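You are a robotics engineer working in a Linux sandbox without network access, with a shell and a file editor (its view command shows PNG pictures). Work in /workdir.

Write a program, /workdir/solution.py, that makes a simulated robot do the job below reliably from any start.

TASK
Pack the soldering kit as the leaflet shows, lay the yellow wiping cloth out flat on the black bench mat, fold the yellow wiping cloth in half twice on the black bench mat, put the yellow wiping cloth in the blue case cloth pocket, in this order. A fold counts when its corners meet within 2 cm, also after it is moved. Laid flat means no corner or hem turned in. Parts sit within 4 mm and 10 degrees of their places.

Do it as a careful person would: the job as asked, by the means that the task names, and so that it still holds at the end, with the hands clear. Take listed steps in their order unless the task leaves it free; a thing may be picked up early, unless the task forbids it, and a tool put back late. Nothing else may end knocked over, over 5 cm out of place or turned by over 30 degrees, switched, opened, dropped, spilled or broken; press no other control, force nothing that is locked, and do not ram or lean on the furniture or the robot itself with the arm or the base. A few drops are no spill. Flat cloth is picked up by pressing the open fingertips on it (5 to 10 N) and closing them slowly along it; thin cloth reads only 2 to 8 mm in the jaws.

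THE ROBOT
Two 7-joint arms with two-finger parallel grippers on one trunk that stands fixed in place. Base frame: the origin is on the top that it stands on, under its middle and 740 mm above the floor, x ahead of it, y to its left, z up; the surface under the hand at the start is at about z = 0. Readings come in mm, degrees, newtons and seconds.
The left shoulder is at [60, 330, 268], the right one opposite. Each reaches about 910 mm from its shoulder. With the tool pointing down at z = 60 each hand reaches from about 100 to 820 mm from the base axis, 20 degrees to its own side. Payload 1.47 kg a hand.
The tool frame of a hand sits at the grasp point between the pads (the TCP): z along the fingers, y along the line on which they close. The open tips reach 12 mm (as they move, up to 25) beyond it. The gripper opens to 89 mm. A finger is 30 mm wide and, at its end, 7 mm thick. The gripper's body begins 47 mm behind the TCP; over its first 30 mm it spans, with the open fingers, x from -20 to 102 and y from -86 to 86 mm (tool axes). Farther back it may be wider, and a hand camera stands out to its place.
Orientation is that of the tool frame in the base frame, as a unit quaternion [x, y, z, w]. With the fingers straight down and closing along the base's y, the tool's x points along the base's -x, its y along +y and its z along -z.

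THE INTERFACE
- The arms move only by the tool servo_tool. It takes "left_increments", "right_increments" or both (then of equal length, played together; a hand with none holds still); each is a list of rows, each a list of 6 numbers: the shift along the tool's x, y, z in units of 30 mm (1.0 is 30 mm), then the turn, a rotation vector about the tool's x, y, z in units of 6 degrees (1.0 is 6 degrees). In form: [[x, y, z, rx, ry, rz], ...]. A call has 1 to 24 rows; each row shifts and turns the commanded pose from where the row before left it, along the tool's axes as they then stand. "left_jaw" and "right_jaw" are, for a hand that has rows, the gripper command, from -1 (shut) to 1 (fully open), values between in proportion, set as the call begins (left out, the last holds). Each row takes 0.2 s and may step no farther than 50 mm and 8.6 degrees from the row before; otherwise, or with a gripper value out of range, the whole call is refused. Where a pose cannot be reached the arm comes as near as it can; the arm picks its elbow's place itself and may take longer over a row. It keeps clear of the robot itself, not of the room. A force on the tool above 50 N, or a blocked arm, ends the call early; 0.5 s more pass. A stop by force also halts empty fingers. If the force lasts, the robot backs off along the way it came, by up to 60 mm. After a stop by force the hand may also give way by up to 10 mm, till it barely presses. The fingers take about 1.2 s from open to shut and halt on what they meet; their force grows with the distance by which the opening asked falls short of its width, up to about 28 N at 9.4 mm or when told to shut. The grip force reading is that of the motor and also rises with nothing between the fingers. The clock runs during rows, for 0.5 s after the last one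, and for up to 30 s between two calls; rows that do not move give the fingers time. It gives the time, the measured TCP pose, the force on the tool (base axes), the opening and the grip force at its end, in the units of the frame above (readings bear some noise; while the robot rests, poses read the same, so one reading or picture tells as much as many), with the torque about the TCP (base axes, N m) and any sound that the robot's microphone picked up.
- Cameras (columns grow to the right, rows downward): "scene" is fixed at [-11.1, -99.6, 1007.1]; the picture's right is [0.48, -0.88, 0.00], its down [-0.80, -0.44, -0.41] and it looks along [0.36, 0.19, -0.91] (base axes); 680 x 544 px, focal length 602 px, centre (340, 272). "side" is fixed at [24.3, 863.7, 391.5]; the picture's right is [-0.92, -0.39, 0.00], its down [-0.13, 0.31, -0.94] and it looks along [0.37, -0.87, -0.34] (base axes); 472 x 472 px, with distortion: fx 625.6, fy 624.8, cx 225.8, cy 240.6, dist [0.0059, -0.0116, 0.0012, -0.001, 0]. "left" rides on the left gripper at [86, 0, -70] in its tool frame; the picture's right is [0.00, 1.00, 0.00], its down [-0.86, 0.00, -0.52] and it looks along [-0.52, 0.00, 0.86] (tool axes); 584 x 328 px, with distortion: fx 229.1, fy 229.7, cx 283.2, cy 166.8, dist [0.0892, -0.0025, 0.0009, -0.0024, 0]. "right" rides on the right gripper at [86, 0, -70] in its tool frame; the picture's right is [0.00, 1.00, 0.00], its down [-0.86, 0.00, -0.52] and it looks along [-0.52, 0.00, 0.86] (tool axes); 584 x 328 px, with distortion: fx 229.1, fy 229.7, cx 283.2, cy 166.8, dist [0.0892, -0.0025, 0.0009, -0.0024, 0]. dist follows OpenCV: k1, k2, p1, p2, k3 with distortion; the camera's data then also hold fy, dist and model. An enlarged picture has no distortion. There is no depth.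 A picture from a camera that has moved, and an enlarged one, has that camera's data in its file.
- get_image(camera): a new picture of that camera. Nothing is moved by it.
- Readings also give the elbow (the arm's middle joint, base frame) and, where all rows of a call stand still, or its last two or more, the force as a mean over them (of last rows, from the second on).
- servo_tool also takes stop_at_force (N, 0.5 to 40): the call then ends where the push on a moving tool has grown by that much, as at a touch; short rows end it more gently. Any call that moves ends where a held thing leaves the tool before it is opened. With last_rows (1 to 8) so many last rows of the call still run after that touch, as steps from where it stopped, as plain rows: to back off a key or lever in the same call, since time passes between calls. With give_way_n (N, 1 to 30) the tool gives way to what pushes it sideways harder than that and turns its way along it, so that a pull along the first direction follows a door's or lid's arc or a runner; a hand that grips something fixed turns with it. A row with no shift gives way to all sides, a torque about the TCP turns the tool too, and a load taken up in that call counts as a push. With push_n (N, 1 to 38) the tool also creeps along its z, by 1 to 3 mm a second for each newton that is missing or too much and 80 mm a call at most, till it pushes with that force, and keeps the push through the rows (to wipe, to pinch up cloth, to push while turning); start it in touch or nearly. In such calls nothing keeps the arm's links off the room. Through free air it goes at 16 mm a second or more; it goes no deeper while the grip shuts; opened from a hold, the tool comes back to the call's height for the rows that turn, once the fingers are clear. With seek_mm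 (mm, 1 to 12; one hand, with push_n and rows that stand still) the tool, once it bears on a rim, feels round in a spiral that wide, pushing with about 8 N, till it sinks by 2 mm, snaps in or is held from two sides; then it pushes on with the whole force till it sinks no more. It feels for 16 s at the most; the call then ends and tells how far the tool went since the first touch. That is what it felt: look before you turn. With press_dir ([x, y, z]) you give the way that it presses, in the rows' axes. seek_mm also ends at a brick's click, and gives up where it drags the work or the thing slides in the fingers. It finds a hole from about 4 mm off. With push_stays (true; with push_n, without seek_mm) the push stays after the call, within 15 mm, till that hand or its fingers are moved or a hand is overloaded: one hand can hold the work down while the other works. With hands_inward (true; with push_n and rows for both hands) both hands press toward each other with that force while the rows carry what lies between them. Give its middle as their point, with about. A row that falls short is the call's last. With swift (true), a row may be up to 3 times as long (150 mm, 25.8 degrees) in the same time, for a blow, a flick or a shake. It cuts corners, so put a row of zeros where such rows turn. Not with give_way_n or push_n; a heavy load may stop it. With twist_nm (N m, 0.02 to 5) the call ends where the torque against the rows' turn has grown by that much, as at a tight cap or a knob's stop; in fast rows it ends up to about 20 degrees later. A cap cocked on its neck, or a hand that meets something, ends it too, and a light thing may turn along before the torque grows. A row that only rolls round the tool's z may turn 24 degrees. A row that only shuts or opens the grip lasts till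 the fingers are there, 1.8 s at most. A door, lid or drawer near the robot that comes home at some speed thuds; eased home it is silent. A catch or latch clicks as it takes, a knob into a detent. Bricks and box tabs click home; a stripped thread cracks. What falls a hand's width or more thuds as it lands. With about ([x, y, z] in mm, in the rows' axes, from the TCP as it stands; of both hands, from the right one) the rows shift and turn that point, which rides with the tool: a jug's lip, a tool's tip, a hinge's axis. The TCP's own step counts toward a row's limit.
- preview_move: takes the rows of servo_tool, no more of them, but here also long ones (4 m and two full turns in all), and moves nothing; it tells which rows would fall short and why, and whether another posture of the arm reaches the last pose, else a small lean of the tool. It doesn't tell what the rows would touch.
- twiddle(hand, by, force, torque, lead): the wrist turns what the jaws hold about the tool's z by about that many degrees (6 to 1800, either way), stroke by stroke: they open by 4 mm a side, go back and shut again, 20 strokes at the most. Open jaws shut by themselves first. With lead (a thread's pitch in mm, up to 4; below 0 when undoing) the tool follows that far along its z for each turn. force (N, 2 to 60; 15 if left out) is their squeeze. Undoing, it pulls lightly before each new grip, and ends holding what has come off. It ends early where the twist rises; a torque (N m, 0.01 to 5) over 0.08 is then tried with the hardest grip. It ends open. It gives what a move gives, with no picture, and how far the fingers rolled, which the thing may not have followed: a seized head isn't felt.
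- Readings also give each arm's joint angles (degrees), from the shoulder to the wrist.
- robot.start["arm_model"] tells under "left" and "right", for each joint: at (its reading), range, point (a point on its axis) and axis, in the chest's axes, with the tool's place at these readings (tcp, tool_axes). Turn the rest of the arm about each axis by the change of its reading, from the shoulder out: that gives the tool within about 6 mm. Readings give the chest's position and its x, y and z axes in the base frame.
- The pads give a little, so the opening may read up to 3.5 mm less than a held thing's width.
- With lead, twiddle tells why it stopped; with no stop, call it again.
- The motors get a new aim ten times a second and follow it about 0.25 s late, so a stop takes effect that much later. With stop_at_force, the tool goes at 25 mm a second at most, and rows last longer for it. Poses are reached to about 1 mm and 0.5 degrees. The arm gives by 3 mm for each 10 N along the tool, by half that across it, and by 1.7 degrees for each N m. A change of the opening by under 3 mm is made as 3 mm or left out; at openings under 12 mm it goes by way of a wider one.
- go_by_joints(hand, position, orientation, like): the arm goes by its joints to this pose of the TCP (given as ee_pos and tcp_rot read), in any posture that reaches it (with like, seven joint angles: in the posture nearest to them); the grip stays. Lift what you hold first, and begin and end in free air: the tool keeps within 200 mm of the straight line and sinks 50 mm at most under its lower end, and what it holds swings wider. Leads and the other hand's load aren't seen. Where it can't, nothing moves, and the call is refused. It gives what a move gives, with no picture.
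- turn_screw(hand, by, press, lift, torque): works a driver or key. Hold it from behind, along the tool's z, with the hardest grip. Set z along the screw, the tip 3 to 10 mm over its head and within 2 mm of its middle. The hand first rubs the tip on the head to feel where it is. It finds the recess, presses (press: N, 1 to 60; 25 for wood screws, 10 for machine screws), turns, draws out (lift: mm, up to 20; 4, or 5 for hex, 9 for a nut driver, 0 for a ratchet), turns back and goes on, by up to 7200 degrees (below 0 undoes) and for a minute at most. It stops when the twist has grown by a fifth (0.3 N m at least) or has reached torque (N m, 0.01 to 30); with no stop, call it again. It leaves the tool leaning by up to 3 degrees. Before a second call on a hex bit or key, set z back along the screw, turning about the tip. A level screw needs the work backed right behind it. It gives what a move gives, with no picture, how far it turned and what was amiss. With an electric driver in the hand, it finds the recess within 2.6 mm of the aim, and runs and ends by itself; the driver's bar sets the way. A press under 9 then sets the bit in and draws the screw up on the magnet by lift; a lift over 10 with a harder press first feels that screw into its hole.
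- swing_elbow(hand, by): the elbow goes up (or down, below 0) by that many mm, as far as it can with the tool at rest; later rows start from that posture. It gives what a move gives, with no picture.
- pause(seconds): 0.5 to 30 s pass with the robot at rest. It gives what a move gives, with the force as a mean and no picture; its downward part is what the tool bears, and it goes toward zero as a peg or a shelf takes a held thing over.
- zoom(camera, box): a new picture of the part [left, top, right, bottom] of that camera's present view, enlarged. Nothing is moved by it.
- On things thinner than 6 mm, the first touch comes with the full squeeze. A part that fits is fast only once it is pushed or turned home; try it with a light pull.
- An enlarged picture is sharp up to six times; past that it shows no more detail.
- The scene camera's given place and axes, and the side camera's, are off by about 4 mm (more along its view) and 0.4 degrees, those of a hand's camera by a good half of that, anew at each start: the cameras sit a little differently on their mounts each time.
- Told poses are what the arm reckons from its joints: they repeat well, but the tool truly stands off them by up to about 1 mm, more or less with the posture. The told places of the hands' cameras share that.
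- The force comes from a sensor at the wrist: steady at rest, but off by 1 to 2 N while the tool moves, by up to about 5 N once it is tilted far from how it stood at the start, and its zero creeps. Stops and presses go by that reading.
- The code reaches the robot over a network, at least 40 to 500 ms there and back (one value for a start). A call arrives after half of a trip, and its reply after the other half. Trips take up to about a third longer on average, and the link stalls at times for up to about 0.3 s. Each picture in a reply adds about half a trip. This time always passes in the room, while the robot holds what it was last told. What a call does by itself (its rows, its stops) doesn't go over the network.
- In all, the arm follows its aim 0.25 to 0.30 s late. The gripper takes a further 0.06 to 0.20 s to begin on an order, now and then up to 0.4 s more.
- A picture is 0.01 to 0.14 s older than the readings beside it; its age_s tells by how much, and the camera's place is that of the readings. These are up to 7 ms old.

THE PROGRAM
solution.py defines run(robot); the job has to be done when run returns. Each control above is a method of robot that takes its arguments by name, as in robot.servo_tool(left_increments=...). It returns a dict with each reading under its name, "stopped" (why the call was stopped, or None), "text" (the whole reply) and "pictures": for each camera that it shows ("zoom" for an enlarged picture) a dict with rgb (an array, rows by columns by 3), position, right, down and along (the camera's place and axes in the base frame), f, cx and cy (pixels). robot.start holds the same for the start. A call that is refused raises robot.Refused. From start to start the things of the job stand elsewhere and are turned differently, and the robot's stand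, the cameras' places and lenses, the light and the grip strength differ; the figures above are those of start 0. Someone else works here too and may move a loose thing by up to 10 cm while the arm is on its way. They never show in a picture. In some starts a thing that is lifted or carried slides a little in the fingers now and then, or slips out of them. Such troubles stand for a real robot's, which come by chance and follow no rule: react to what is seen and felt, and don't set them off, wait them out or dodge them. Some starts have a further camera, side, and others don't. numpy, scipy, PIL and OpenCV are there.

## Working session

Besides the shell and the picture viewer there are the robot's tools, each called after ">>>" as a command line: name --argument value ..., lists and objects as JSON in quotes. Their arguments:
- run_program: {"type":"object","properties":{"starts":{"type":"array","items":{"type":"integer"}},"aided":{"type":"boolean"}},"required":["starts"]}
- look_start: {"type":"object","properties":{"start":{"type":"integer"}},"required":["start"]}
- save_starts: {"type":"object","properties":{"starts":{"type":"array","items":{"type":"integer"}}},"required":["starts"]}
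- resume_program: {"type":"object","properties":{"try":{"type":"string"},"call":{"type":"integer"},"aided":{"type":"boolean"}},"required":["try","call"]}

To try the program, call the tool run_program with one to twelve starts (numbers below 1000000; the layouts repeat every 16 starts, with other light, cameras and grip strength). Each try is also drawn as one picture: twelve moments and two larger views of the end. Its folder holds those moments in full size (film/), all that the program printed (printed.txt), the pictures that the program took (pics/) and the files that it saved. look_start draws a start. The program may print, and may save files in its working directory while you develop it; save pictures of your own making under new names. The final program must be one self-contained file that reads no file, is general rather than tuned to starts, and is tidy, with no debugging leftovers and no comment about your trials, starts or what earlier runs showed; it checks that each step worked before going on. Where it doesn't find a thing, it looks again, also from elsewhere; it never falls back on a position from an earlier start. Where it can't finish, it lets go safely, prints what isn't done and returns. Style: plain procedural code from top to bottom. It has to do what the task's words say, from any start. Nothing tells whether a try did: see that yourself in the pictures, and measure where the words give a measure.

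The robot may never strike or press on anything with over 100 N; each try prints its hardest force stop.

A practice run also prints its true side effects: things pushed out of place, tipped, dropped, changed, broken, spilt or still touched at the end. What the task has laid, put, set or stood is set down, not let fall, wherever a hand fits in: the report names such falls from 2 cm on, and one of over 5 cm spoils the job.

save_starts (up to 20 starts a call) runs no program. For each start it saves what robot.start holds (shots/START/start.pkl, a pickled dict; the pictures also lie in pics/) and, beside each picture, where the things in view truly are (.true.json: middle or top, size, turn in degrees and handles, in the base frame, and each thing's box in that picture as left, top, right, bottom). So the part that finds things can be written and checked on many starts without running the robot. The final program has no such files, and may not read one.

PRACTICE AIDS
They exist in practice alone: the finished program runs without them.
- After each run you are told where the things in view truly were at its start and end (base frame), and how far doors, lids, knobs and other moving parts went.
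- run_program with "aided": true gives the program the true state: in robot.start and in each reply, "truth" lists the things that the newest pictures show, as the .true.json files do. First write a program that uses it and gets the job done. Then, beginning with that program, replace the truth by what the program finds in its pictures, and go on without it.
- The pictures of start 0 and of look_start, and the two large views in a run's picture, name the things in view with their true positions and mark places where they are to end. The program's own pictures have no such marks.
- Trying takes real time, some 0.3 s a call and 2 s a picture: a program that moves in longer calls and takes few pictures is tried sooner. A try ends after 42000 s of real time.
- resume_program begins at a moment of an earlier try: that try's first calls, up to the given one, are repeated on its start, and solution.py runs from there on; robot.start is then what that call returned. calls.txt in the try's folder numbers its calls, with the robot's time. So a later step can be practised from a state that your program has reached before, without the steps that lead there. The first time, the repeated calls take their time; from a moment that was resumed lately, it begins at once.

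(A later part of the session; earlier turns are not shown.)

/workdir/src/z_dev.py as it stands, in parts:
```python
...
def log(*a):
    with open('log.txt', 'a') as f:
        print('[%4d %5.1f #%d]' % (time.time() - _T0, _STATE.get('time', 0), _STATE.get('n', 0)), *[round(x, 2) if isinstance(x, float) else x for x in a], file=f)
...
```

View /workdir/v/m.png

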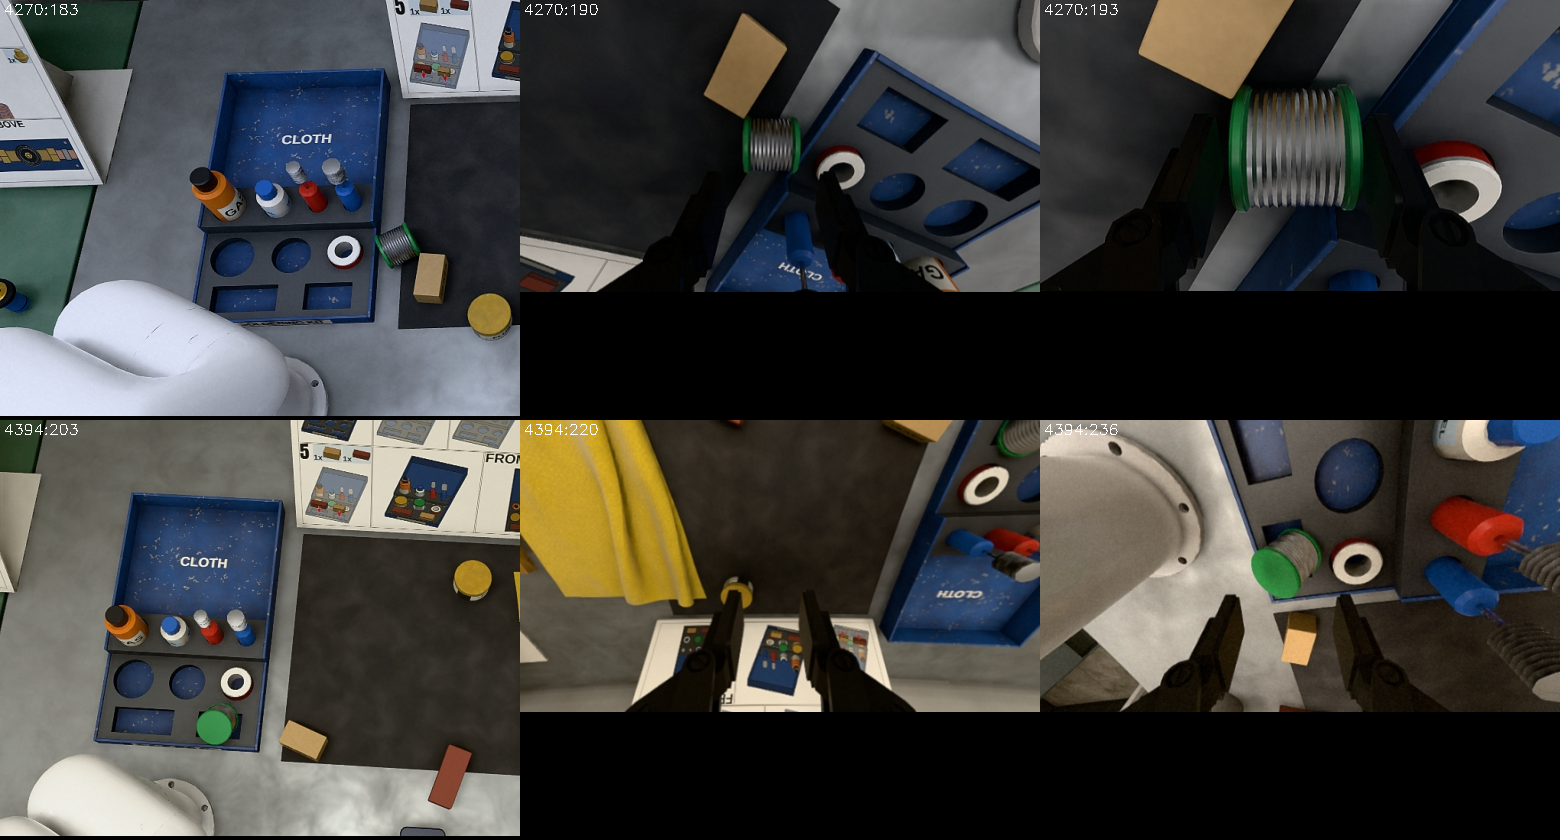

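```bash
cd /workdir; grep "^#19[12] " runs/060_start4270/spy.txt | cut -c1-420; grep "^#219 \|^#227 " runs/060_start4270/spy.txt | cut -c1-420
```

```text
#191 servo_tool real 6.7 sim 354.5 {'left_increments': 1} time: 354.5 | left_ee_pos: [256.7, 191.6, 94.3] | left_tcp_rot: [-0.222, 0.975, -0.01, 0.003] | left_force: [-0.5, -0.1, 0.1] | left_ft_torque: [0.01, -0.05, 0.01] | left_opening: 55.5 | left_grasp_force: 0.0 | left_joint angles: [31.5, -36.5, 4.1, 173.0, 4.5, 42.5, -122.8] | left_elbow: [-55.0, 396.0, 535.0] | right_ee_pos: [331.0, -590.2, 367.3] | right_tcp_
#192 servo_tool real 12.1 sim 357.7 {'left_increments': 2, 'stop_at_force': 6} time: 357.7 | left_ee_pos: [258.5, 190.3, 42.6] | left_tcp_rot: [-0.218, 0.976, -0.014, 0.004] | left_force: [0.4, 0.3, 1.3] | left_ft_torque: [0.01, 0.04, 0.0] | left_opening: 55.5 | left_grasp_force: 0.2 | left_joint angles: [32.3, -22.2, 3.6, 175.6, 4.9, 25.1, -123.6] | left_elbow: [6.0, 360.0, 558.9] | right_ee_pos: [331.0, -590.2, 367
#219 servo_tool real 7.5 sim 392.4 {'left_increments': 2, 'stop_at_force': 6} time: 392.4 | left_ee_pos: [257.2, 190.8, 42.4] | left_tcp_rot: [-0.219, 0.976, -0.012, 0.005] | left_force: [0.0, 0.1, 1.3] | left_ft_torque: [0.03, 0.02, 0.01] | left_opening: 56.1 | left_grasp_force: 0.3 | left_joint angles: [35.4, -22.4, -0.5, 175.8, 0.8, 25.3, -120.5] | left_elbow: [9.0, 366.9, 558.8] | right_ee_pos: [331.0, -590.2, 36
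#227 servo_tool real 7.9 sim 401.4 {'left_increments': 2, 'stop_at_force': 6} time: 401.4 | left_ee_pos: [256.6, 191.2, 41.7] | left_tcp_rot: [-0.225, 0.974, 0.0, -0.001] | left_force: [-0.5, -0.4, 0.8] | left_ft_torque: [0.04, -0.02, 0.0] | left_opening: 56.1 | left_grasp_force: 0.7 | left_joint angles: [35.4, -21.4, -0.2, 174.8, 0.0, 26.7, -118.8] | left_elbow: [13.1, 363.9, 559.9] | right_ee_pos: [331.0, -590.3, 3
```

```bash
cd /workdir; cat f13.py; python3 f13.py 059 060 | cut -c1-220
```

```text
# A and D when flat, after fold 1, lifted and held in fold 2: f13.py RUNS
import sys,glob,re,numpy as np
def T(l): return np.array(eval(l.split('T ',1)[1].rsplit(' ',1)[0]))
f=lambda p:'%4d %4d %2d'%tuple(p)
for run in sys.argv[1:]:
  for d in sorted(glob.glob('runs/%s_start*'%run)):
    L=open(d+'/log.txt').read().split('\n')
    F=[k for k,l in enumerate(L) if 'FOLDED' in l]
    if not F: continue
    cl=[l for l in L[:F[0]] if '] cloth ' in l]
    flat,one=T(cl[-2]),T(cl[-1])
    up=[l for l in L if ' up T' in l]; held=[l for l in L if ' held [' in l]
    o=[re.search(r'\(([\d.]+)',l).group(1) for l in L[F[0]:F[1] if len(F)>1 else None] if 'pinched' in l]
    if not held: continue
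    u,h=T(up[-1]),T(held[-1])
    print(d[-4:],'flat zA %2d zD %2d'%(flat[0][2],flat[3][2]),'| A',f(one[0]),'D',f(one[3]),'| up dA',f(u[0]-one[0]*[1,1,0]),'dD',f(u[3]-one[3]*[1,1,0]),'| held A',f(h[0]-h[1]*[1,1,0]),'D',f(h[3]-h[1]*[1,1,0]),*o)
4032 flat zA  3 zD  3 | A  117  169  9 D  122  166  8 | up dA  -17   -4  3 dD  -18    1  3 | held A   -2   70 15 D   -1   70 16 9.0 3.8
4049 flat zA  6 zD  4 | A  118  166  3 D  120  163  5 | up dA  -12   -3  3 dD  -14   -1  5 | held A   -9   62 10 D   -7   61 14 5.4
4066 flat zA  6 zD  3 | A  119  169  3 D  117  165  5 | up dA  -15   -5  3 dD  -15   -3 13 | held A   -7   56 11 D  -14   -4 34 3.2
4083 flat zA  6 zD  5 | A  118  170  3 D  118  164  7 | up dA  -13   -3  3 dD  -25   -3 13 | held A  -22   68  8 D  -23   63 39 4.8
4100 flat zA  5 zD  6 | A  119  168  3 D  119  163  5 | up dA  -11   -5  3 dD  -12   -1  5 | held A  -11   60 27 D  -11   56 35 5.5
4117 flat zA  8 zD  3 | A  118  168  3 D  119  166  4 | up dA  -12   -5  3 dD  -14   -3  5 | held A  -11   66 23 D  -12   64 26 5.5
4134 flat zA 10 zD  4 | A  117  169  3 D  118  162  5 | up dA  -12   -3  3 dD  -24   -1 18 | held A  -20   68  8 D  -22   61 43 4.7
4151 flat zA  6 zD 11 | A  120  170  3 D  123  148  8 | up dA  -17   -3  3 dD  -16   12 23 | held A  -19   65  9 D  -27   12 42 5.3
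4169 flat zA  7 zD  7 | A  116  170  3 D  118  165  3 | up dA  -14   -5  3 dD  -13   -1  4 | held A  -15   65  9 D  -10   63 13 5.5
4186 flat zA  6 zD  4 | A  119  169  3 D  119  165  8 | up dA  -11   -3  3 dD  -23   -4 12 | held A   -6   56 20 D  -43   -4  7 5.1
4203 flat zA  5 zD  3 | A  120  169  3 D  119  164  5 | up dA  -13   -5  3 dD  -11   -1  5 | held A   -4   49 11 D   -3   48 22 5.2
4221 flat zA  7 zD  7 | A  112  165  9 D  119  163 19 | up dA  -14    2  3 dD  -23    2  6 | held A   10   52 28 D  -36   -2 12 7.3 3.1
4232 flat zA  7 zD  3 | A  116  169  3 D  114  164  5 | up dA   -7  -16  4 dD   -9   -9  9 | held A  -11   55 13 D  -13   55 16 6.1
4252 flat zA  7 zD  3 | A  106  173  3 D  110  166  3 | up dA  -15  -15  4 dD  -13   -5 11 | held A   -9   54 14 D   -5   55 17 6.4
4287 flat zA  9 zD  3 | A  119  167  3 D  120  164  4 | up dA   -3  -24  8 dD   -8  -11 18 | held A   -3   52 18 D   -2   56 26 5.9
4291 flat zA  7 zD  3 | A  119  170  3 D  120  165  7 | up dA  -17  -14  3 dD  -12   -6 14 | held A   -6   53 11 D   -2   55 21 5.5
4315 flat zA  9 zD  3 | A  119  167  3 D  120  165  5 | up dA  -17  -16 19 dD  -18   -3 25 | held A   -9   56 28 D   -5   61 33 4.1
4320 flat zA  4 zD  5 | A  120  170  3 D  114  165  5 | up dA    3  -51 15 dD    2  -44 15 | held A    7   48 21 D    1   52 22 10.5 3.2
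4341 flat zA 12 zD  3 | A  119  167  3 D  120  163  4 | up dA  -15  -13  4 dD  -15   -4 11 | held A   -7   60 14 D   -4   62 19 6.0
4354 flat zA  4 zD  5 | A  119  169  3 D  114  163  9 | up dA  -11   -6  3 dD  -10    0  4 | held A   -8   59 10 D   -9   59 12 5.6
4374 flat zA  8 zD  4 | A  120  167  3 D  119  163  5 | up dA   -6  -20  7 dD   -8  -11 18 | held A    0   50 15 D   -1   52 21 5.9
4413 flat zA  4 zD  4 | A  106  175  3 D  118  164  3 | up dA  -13  -19  6 dD  -17   -3 11 | held A  -27   51 14 D  -12   -4 34 3.2
```

```bash
cd /workdir; cat f15.py; python3 f15.py 059 060 | cut -c1-260; python3 f14.py 059 060 | cut -c1-200
```

```text
# flat, hang and doubled truth: f15.py RUNS
import sys,glob,re,numpy as np
def T(l): return np.array(eval(l.split('T ',1)[1].rsplit(' ',1)[0]))
f=lambda c:' '.join('%4d %4d %2d,'%tuple(p) for p in c)
for run in sys.argv[1:]:
  for d in sorted(glob.glob('runs/%s_start*'%run)):
    L=open(d+'/log.txt').read().split('\n')
    F=[k for k,l in enumerate(L) if 'FOLDED' in l]
    if not F: continue
    cl=[l for l in L[:F[0]] if '] cloth ' in l]; flat,one=T(cl[-2]),T(cl[-1]); h=T([l for l in L if ' hang T' in l][-1])
    print(d[-4:],f(flat),'| hang z',*h[:,2],'| A-D %3d %3d B-C %3d %3d'%(*(one[0]-one[3])[:2],*(one[1]-one[2])[:2]),'stop'*any('STOP' in l for l in L))
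4032 -137  168  3, -136 -165  3,  138 -167  3,  139  167  3, | hang z 14 10 13 15 | A-D  -5   3 B-C  -2   5 
4049 -138  166  6, -136 -166  3,  142 -168  3,  138  164  4, | hang z 13 12 14 13 | A-D  -2   3 B-C  -3   5 stop
4066 -138  168  6, -136 -153  3,  138 -167  4,  138  166  3, | hang z 18 10 13 17 | A-D   2   4 B-C  -2   9 stop
4083 -137  166  6, -136 -158  3,  138 -168  3,  139  165  5, | hang z 14 9 12 17 | A-D   0   6 B-C  -2   6 stop
4100 -137  161  5, -135 -170  3,  142 -169  3,  138  164  6, | hang z 13 10 12 14 | A-D   0   5 B-C  -3   5 
4117 -143  152  8, -137 -181  3,  140 -170  3,  129  162  3, | hang z 15 12 13 15 | A-D  -1   2 B-C  -4   2 stop
4134 -138  162 10, -134 -168  3,  143 -170  3,  138  162  4, | hang z 15 10 12 16 | A-D  -1   7 B-C  -3   7 stop
4151 -138  166  6, -130 -161  3,  147 -158  6,  137  174 11, | hang z 13 10 12 15 | A-D  -3  22 B-C  -4   6 
4169 -136  167  7, -136 -164  3,  141 -167  3,  139  167  7, | hang z 15 10 13 15 | A-D  -2   5 B-C  -2   5 
4186 -140  164  6, -135 -158  3,  142 -167  3,  137  166  4, | hang z 15 12 13 17 | A-D   0   4 B-C  -2   8 
4203 -136  165  5, -137 -158  3,  139 -169  4,  141  165  3, | hang z 14 11 13 16 | A-D   1   5 B-C  -6   7 stop
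4221 -137  168  7, -136 -163  3,  137 -168  3,  138  166  7, | hang z 14 11 14 15 | A-D  -7   2 B-C  -2   6 
4232 -137  162  7, -134 -161  3,  140 -169  3,  138  163  3, | hang z 15 12 13 16 | A-D   2   5 B-C  -4   7 
4252 -129  161  7, -132 -169  3,  145 -171  3,  144  161  3, | hang z 16 10 12 19 | A-D  -4   7 B-C  -2   5 
4287 -143  147  9, -132 -186  3,  145 -170  3,  130  159  3, | hang z 15 10 14 13 | A-D  -1   3 B-C  -4   2 
4291 -136  162  7, -135 -162  3,  142 -172  3,  141  163  3, | hang z 22 10 12 21 | A-D  -1   5 B-C  -2   8 stop
4315 -142  152  9, -134 -181  3,  141 -170  3,  133  161  3, | hang z 12 10 13 13 | A-D  -1   2 B-C  -9   2 
4320 -137  166  4, -137 -156  3,  136 -167  3,  140  164  5, | hang z 22 10 14 16 | A-D   6   5 B-C  -3   7 
4341 -143  152 12, -133 -183  3,  141 -172  3,  132  160  3, | hang z 14 10 13 15 | A-D  -1   4 B-C  -5   2 
4354 -139  162  4, -136 -162  3,  137 -169  3,  137  163  5, | hang z 14 10 13 16 | A-D   5   6 B-C  -3   7 
4374 -137  161  8, -134 -164  3,  141 -169  3,  139  164  4, | hang z 14 13 13 16 | A-D   1   4 B-C  -9   5 
4413 -137  164  4, -136 -159  3,  142 -170  3,  139  165  4, | hang z 32 9 12 21 | A-D -12  11 B-C  -2  12 
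 74.2 4221 r50 off  0 p14 top 147.7 A   6   2  C   1  -2  D  27  15 10.4 9.9
 92.5 4354 r66 off  0 p 8 top 100.5 A   2  -4  C  -2   0  D  -1  -1 6.7 6.7
 96.6 4291 r66 off-12 p 8 top  97.6 A   5   6  C   0   3  D  -1   4 7.1 6.0
 99.7 4252 r58 off  0 p 8 top 107.7 A  27  28  C  20  25  D  25  29 11.2 10.9
102.5 4287 r58 off-12 p 8 top 105.5 A   3   8  C  -3   0  D  -3   6 10.8 10.3
102.8 4374 r58 off-12 p 8 top 108.8 A  18  28  C  11  18  D  14  23 11.2 11.2
104.8 4049 r50 off  0 p 8 top 113.3 A   0   0  C  -2  -1  D  -1   2 6.5 6.1
107.4 4413 r50 off-12 p 8 top 114.4 A  11  14  C   3  12  D   4  13 9.9 6.7
107.6 4320 r50 off  0 p 8 top 113.1 A   0   5  C  -2   1  D   2   5 10.8 10.5
107.7 4151 r50 off  0 p 8 top 120.7 A  17  10  C   1   4  D   6   7 7.7 6.0
108.1 4341 r58 off  0 p 8 top 114.6 A  27  24  C  21  19  D  25  24 11.6 11.2
110.4 4117 r50 off  0 p14 top 111.4 A   2   4  C  -3   0  D  -6  -2 10.8 10.0
112.9 4315 r50 off-12 p 8 top 125.9 A   9   7  C  -2   0  D   2   6 9.5 8.2
113.7 4232 r50 off  0 p 8 top 119.2 A   5   6  C  -1   6  D   1   5 7.5 6.5
117.0 4083 r36 off 18 p 8 top 135.1 A  19  19  C   2   5  D   6   7 6.4 4.8
117.3 4186 r36 off 18 p 8 top 129.3 A   8   9  C   7  13  D  11   2 11.2 11.2
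123.5 4066 r36 off  0 p14 top 133.4 A  10  19  C  -1   3  D   3  13 12.0 11.5
123.5 4169 r36 off  0 p14 top 131.1 A  15  16  C   0   1  D  11  15 11.9 11.6
133.1 4203 r28 off 18 p 8 top 140.6 A  15  13  C   0   4  D   2   3 6.5 3.5
133.8 4032 r28 off  0 p 8 top 135.8 A   4   9  C  -2  -1  D  -8   5 3.8 3.2
135.8 4100 r28 off 18 p 8 top 141.8 A  12  18  C  -3  -2  D   2   3 10.8 10.0
136.6 4134 r28 off  0 p 8 top 146.1 A   1   5  C  -3   2  D  -6   3 5.3 3.1
```

```bash
cd /workdir; cat > f16.py <<'E'
# corners relative to B after fold 2 and in the pocket, with the largest distances: f16.py RUNS
import sys,glob,re,numpy as np,itertools
def T(l): return np.array(eval(l.split('T ',1)[1].rsplit(' ',1)[0]))
def sp(c): return max(np.linalg.norm(a-b) for a,b in itertools.combinations(c,2))
f=lambda c:' '.join('%s %3d %3d %2d'%(n,*(c[i]-c[1])) for n,i in zip('ACD',(0,2,3)))
for run in sys.argv[1:]:
  for d in sorted(glob.glob('runs/%s_start*'%run)):
    L=open(d+'/log.txt').read().split('\n')
    F=[k for k,l in enumerate(L) if 'FOLDED' in l]
    if len(F)<2: print(d[-4:],'--',[l[-60:] for l in L if 'NOT DONE' in l]); continue
    two=T([l for l in L[:F[1]] if '] cloth ' in l][-1]); end=T([l for l in L if '] cloth ' in l][-1])
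    v=eval(L[0].split('V ',1)[1]) if ' V {' in L[0] else {}
    print(d[-4:],v.get('along2'),v.get('reach4'),'| mat',f(two),'B',two[1][:2],'= %2.0f'%sp(two),'| end',f(end),'B',end[1],'= %2.0f (%2.0f)'%(sp(end),sp(end[:,:2])),'DONE' if any('] DONE' in l for l in L) else 'no')
E
python3 f16.py 059 060
```

```text
4032 82 28 | mat A   8   2  5 C   3  -2  2 D   5  -8  3 B [ 124 -167] = 11 | end A  12  11  7 C   1  -3  1 D  -3  -3  5 B [159 247   5] = 21 (21) DONE
4049 82 50 | mat A  11  -8  3 C   4  -3  1 D   6 -12  2 B [ 123 -169] = 14 | end A  11  -8  3 C   2  -4  1 D   5 -10  3 B [160 261   5] = 14 (14) DONE
4066 82 36 | mat A   3 -15  6 C   4  -8  1 D   0 -13  4 B [ 123 -164] = 16 | end A  13   4  5 C   3  -5  1 D   3   0  4 B [161 240   5] = 14 (14) DONE
4083 82 36 | mat A   3 -22  4 C   4  -8  2 D  -4 -22  1 B [ 122 -166] = 23 | end A  22  -3  4 C   6  -3  1 D   2 -15  3 B [170 259   5] = 23 (23) DONE
4100 82 28 | mat A   4  -5  5 C   4  -3  2 D  -2 -10  3 B [ 123 -169] = 11 | end A  16  13  3 C   1  -5  2 D   0  -7  4 B [174 246   5] = 26 (26) DONE
4117 82 50 | mat A   0   1 12 C   4  -2  2 D  -2  -5  4 B [ 121 -169] = 12 | end A   2   5  9 C   1  -2  2 D  -8  -7  4 B [161 251   5] = 16 (16) DONE
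4134 82 28 | mat A   1 -12 12 C   4  -5  1 D   0 -12  5 B [ 125 -167] = 17 | end A   2  -7 14 C   1  -3  2 D  -6  -9  5 B [162 254   5] = 16 (11) DONE
4151 82 50 | mat A  -3 -14 14 C   3  -5  1 D  -6 -17  0 B [ 122 -165] = 20 | end A  14  -4 10 C   4  -1  2 D   0 -10  3 B [167 256   5] = 18 (15) DONE
4169 82 36 | mat A   4  -9  8 C   3  -4  2 D   1 -10  6 B [ 122 -167] = 13 | end A  19   7  5 C   3  -3  1 D  12   5  4 B [155 238   5] = 21 (20) DONE
4186 82 36 | mat A   8 -22  0 C   3  -9  1 D -39 -11  3 B [ 123 -165] = 48 | end A  16 -13  0 C  10   4  0 D -28  -9  2 B [171 256   5] = 44 (44) DONE
4203 82 28 | mat A   2  -8  9 C   7  -6  1 D  -2 -13  4 B [ 120 -166] = 14 | end A  17   5  5 C   7  -2  1 D   0 -10  5 B [163 250   5] = 23 (23) DONE
4221 82 50 | mat A  19 -66 18 C   3  -2  1 D -39 -83  2 B [ 120 -165] = 92 | end A  25 -64 22 C   4  -4  1 D -12 -68 21 B [166 294   5] = 72 (69) DONE
4232 45 50 | mat A   2  -6  8 C   7  -5  1 D  -2 -10  6 B [ 120 -167] = 12 | end A   7   0  9 C   6   1  0 D  -1  -5  5 B [170 247   5] = 11 ( 9) DONE
4252 58 58 | mat A   2  -8  7 C   5  -3  1 D   6 -11  6 B [ 125 -165] = 14 | end A  29  20 -13 C  25  22 -22 D  31  18 -17 B [149 224  27] = 40 (36) DONE
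4270 -- ['[1701 595.2 #326] NOT DONE the solder reel is not packed']
4287 45 58 | mat A   3  -1  9 C   7   1  1 D   3  -4  3 B [ 122 -171] = 10 | end A   6   7 10 C   4   1  1 D   0   2  3 B [160 232   5] = 14 ( 9) DONE
4291 58 66 | mat A   2  -2  9 C   4  -6  1 D   3  -6  7 B [ 123 -165] = 10 | end A   7   4 11 C   4  -3  2 D   2  -2  4 B [164 246   5] = 14 ( 8) DONE
4315 58 50 | mat A  -2  -4 10 C  17   6  0 D   0 -16  6 B [ 117 -170] = 28 | end A   7   3 14 C  15   6  0 D   2 -10  6 B [162 243   5] = 21 (21) DONE
4320 45 50 | mat A   2   1 14 C  11   1  0 D  -4 -11 11 B [ 122 -165] = 22 | end A   2   6 15 C   9   2  0 D  -2  -6 13 B [171 240   5] = 19 (14) DONE
4341 58 58 | mat A   1  -6  8 C   5  -1  1 D   1  -8  6 B [ 122 -171] = 10 | end A  28  18 -12 C  26  18 -23 D  26  16 -17 B [155 224  28] = 39 (33) DONE
4354 70 66 | mat A   1  -7 10 C   7  -3  1 D  -2 -12  4 B [ 121 -166] = 13 | end A   3 -11 10 C   5  -3  1 D  -3 -13  4 B [169 257   5] = 15 (13) DONE
4374 45 58 | mat A   8  -7  9 C  10  -5  0 D   3 -10  6 B [ 117 -169] = 14 | end A  26  21 10 C  21  13 -1 D  17  13  5 B [160 228   6] = 35 (33) DONE
4394 -- ['[3299 1219.9 #731] NOT DONE the solder reel is not packed']
4413 58 50 | mat A -13 -12 13 C   2 -11  0 D   1 -13 10 B [ 119 -160] = 22 | end A  -2   2 13 C   5   1  1 D   5   0  7 B [159 247   5] = 14 ( 7) DONE
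```

```bash
cd /workdir; cat runs/05[6-9]_start*/printed.txt runs/060*/printed.txt | sort | uniq -c | sort -rn | head; grep -ho "stopped in row [0-9]* ([a-z ]*): [a-z ]*force[^|]\{0,60\}" runs/05[6-9]_start*/spy.txt runs/060*/spy.txt | grep -o "[0-9.]* N" | sort -n | uniq -c | tail -20; grep -h "STOP in" runs/059*/log.txt runs/060*/log.txt | cut -c1-330 | head -12; ls runs/060_start4232/pics | tail -5; grep -h FOLDED runs/059*/log.txt runs/060*/log.txt | cut -d']' -f2- | paste - -
```

```text
      4 Not done: the cloth is not in the pocket
      2 Not done: the solder reel is not packed
     19 50 N
[2141 583.9 #362]   STOP in pinch 0 ['41:5/3', '41:4/3', '42:5/7', '42:4/7', '42:5/7', '42:5/8', '36:9/7', '33:9/7', '27:5/10', '26:9/5', '21:12/4', '21:4/13', '12:12/-0', '12:-1/12'] stopped in row 2 (right hand): the force on the tool passed its limit 
[2064 544.5 #365]   STOP in pinch 0 ['42:1/6', '42:4/3', '41:2/9', '41:4/5', '42:6/7', '41:5/7', '32:11/2', '34:7/9', '26:7/7', '24:10/4', '18:5/11', '18:4/11', '10:8/6', '11:7/9'] stopped in row 2 (right hand): the force on the tool passed its limit 
[2719 699.9 #482]   STOP in pinch 0 ['42:3/3', '41:4/2', '42:3/7', '41:5/7', '42:8/6', '42:4/10', '36:5/9', '32:9/2', '27:14/7', '24:8/7', '18:-0/8', '18:7/9', '12:-3/7', '11:3/15'] stopped in row 1 (left hand): the force on the tool passed its limit a
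[2166 560.2 #345]   STOP in pinch 0 ['42:3/4', '42:3/4', '42:3/6', '41:4/6', '41:4/7', '41:7/8', '33:7/7', '32:3/5', '26:10/4', '26:8/3', '18:7/8', '18:2/18', '11:9/6', '10:-5/22'] stopped in row 2 (right hand): the force on the tool passed its limit 
[2285 625.4 #336]   STOP in pinch 0 ['42:4/3', '41:4/5', '42:7/8', '42:5/7', '42:7/8', '42:6/8', '33:5/5', '34:7/5', '25:7/5', '26:5/10', '18:6/11', '17:9/2', '11:14/9', '11:13/-1'] stopped in row 2 (left hand): the force on the tool passed its limit a
[2048 523.1 #360]   STOP in pinch 0 ['42:2/3', '42:2/6', '42:4/5', '50:4/3', '42:8/3', '42:7/10', '32:5/9', '34:5/6', '24:9/6', '25:8/3', '19:4/9', '18:7/11', '10:6/10', '11:4/8'] stopped in row 2 (right hand): the force on the tool passed its limit 
[2100 603.0 #416]   STOP in pinch 12.0 ['41:2/7', '42:2/5', '42:5/5', '41:5/6', '42:5/8', '42:7/5', '33:10/1', '33:8/6', '26:8/5', '26:7/9', '20:3/18', '18:11/1'] stopped in row 1 (left hand): the force on the tool passed its limit a
[2114 604.3 #417]   STOP in pinch 0 ['41:2/7', '42:2/5', '42:5/5', '41:5/6', '42:5/8', '42:7/5', '33:10/1', '33:8/6', '26:8/5', '26:7/9', '20:3/18', '18:11/1'] stopped in row 2 (left hand): the force on the tool passed its limit a
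501_left.png
511_scene.json
511_scene.png
512_zoom.json
512_zoom.png
 FOLDED [339. 136. 338. 135.]	 FOLDED [157.1 139.  167.4 144.2]
 FOLDED [340.  135.1 341.1 129.1]	 FOLDED [159.  141.  161.2 149. ]
 FOLDED [336.2 137.  342.1 120.1]	 FOLDED [156.4 138.2 165.4 139. ]
 FOLDED [335.  139.  344.1 135.4]	 FOLDED [167.  133.  171.4 141. ]
 FOLDED [337.  135.  342.1 131.1]	 FOLDED [162.2 136.  160.6 142. ]
 FOLDED [337.  136.1 339.  133.1]	 FOLDED [165.1 136.  160.8 145. ]
 FOLDED [336.1 137.  343.1 133.2]	 FOLDED [162.1 135.1 166.4 141. ]
 FOLDED [340.  137.1 344.  132.2]	 FOLDED [159.2 135.2 167.6 142. ]
 FOLDED [336.  137.  342.1 129.1]	 FOLDED [158.3 141.1 163.4 143. ]
 FOLDED [336.  137.  343.  132.1]	 FOLDED [166.  133.  169.2 142. ]
 FOLDED [336.  136.  343.  133.3]	 FOLDED [166.1 134.  162.  145.1]
 FOLDED [337. 136. 340. 140.]	 FOLDED [199.6 133.5 188.4 137. ]
 FOLDED [334.  134.  343.1 132.3]	 FOLDED [164.2 133.  161.8 140. ]
 FOLDED [344.  138.2 345.5 118.3]	 FOLDED [158.  140.  169.  142.6]
 FOLDED [334.  135.  341.1 130.1]	 FOLDED [156.4 135.  165.4 136.2]
 FOLDED [338.3 140.  342.1 119.1]	 FOLDED [165.2 137.  168.4 140.1]
 FOLDED [337.  135.1 339.  134.1]	 FOLDED [166.  127.6 174.4 146.1]
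 FOLDED [339.2 135.  341.  119.1]	 FOLDED [163.  126.1 168.2 145. ]
 FOLDED [339.  135.1 341.1 132.1]	 FOLDED [162.  133.  166.8 148. ]
 FOLDED [334.  132.  343.  131.4]	 FOLDED [157.2 132.  159.8 140. ]
 FOLDED [335.  135.  342.  133.3]	 FOLDED [163.  135.  163.8 147. ]
 FOLDED [343.1 136.1 335.  128.1]	 FOLDED [159.  137.  166.6 149.2]
```

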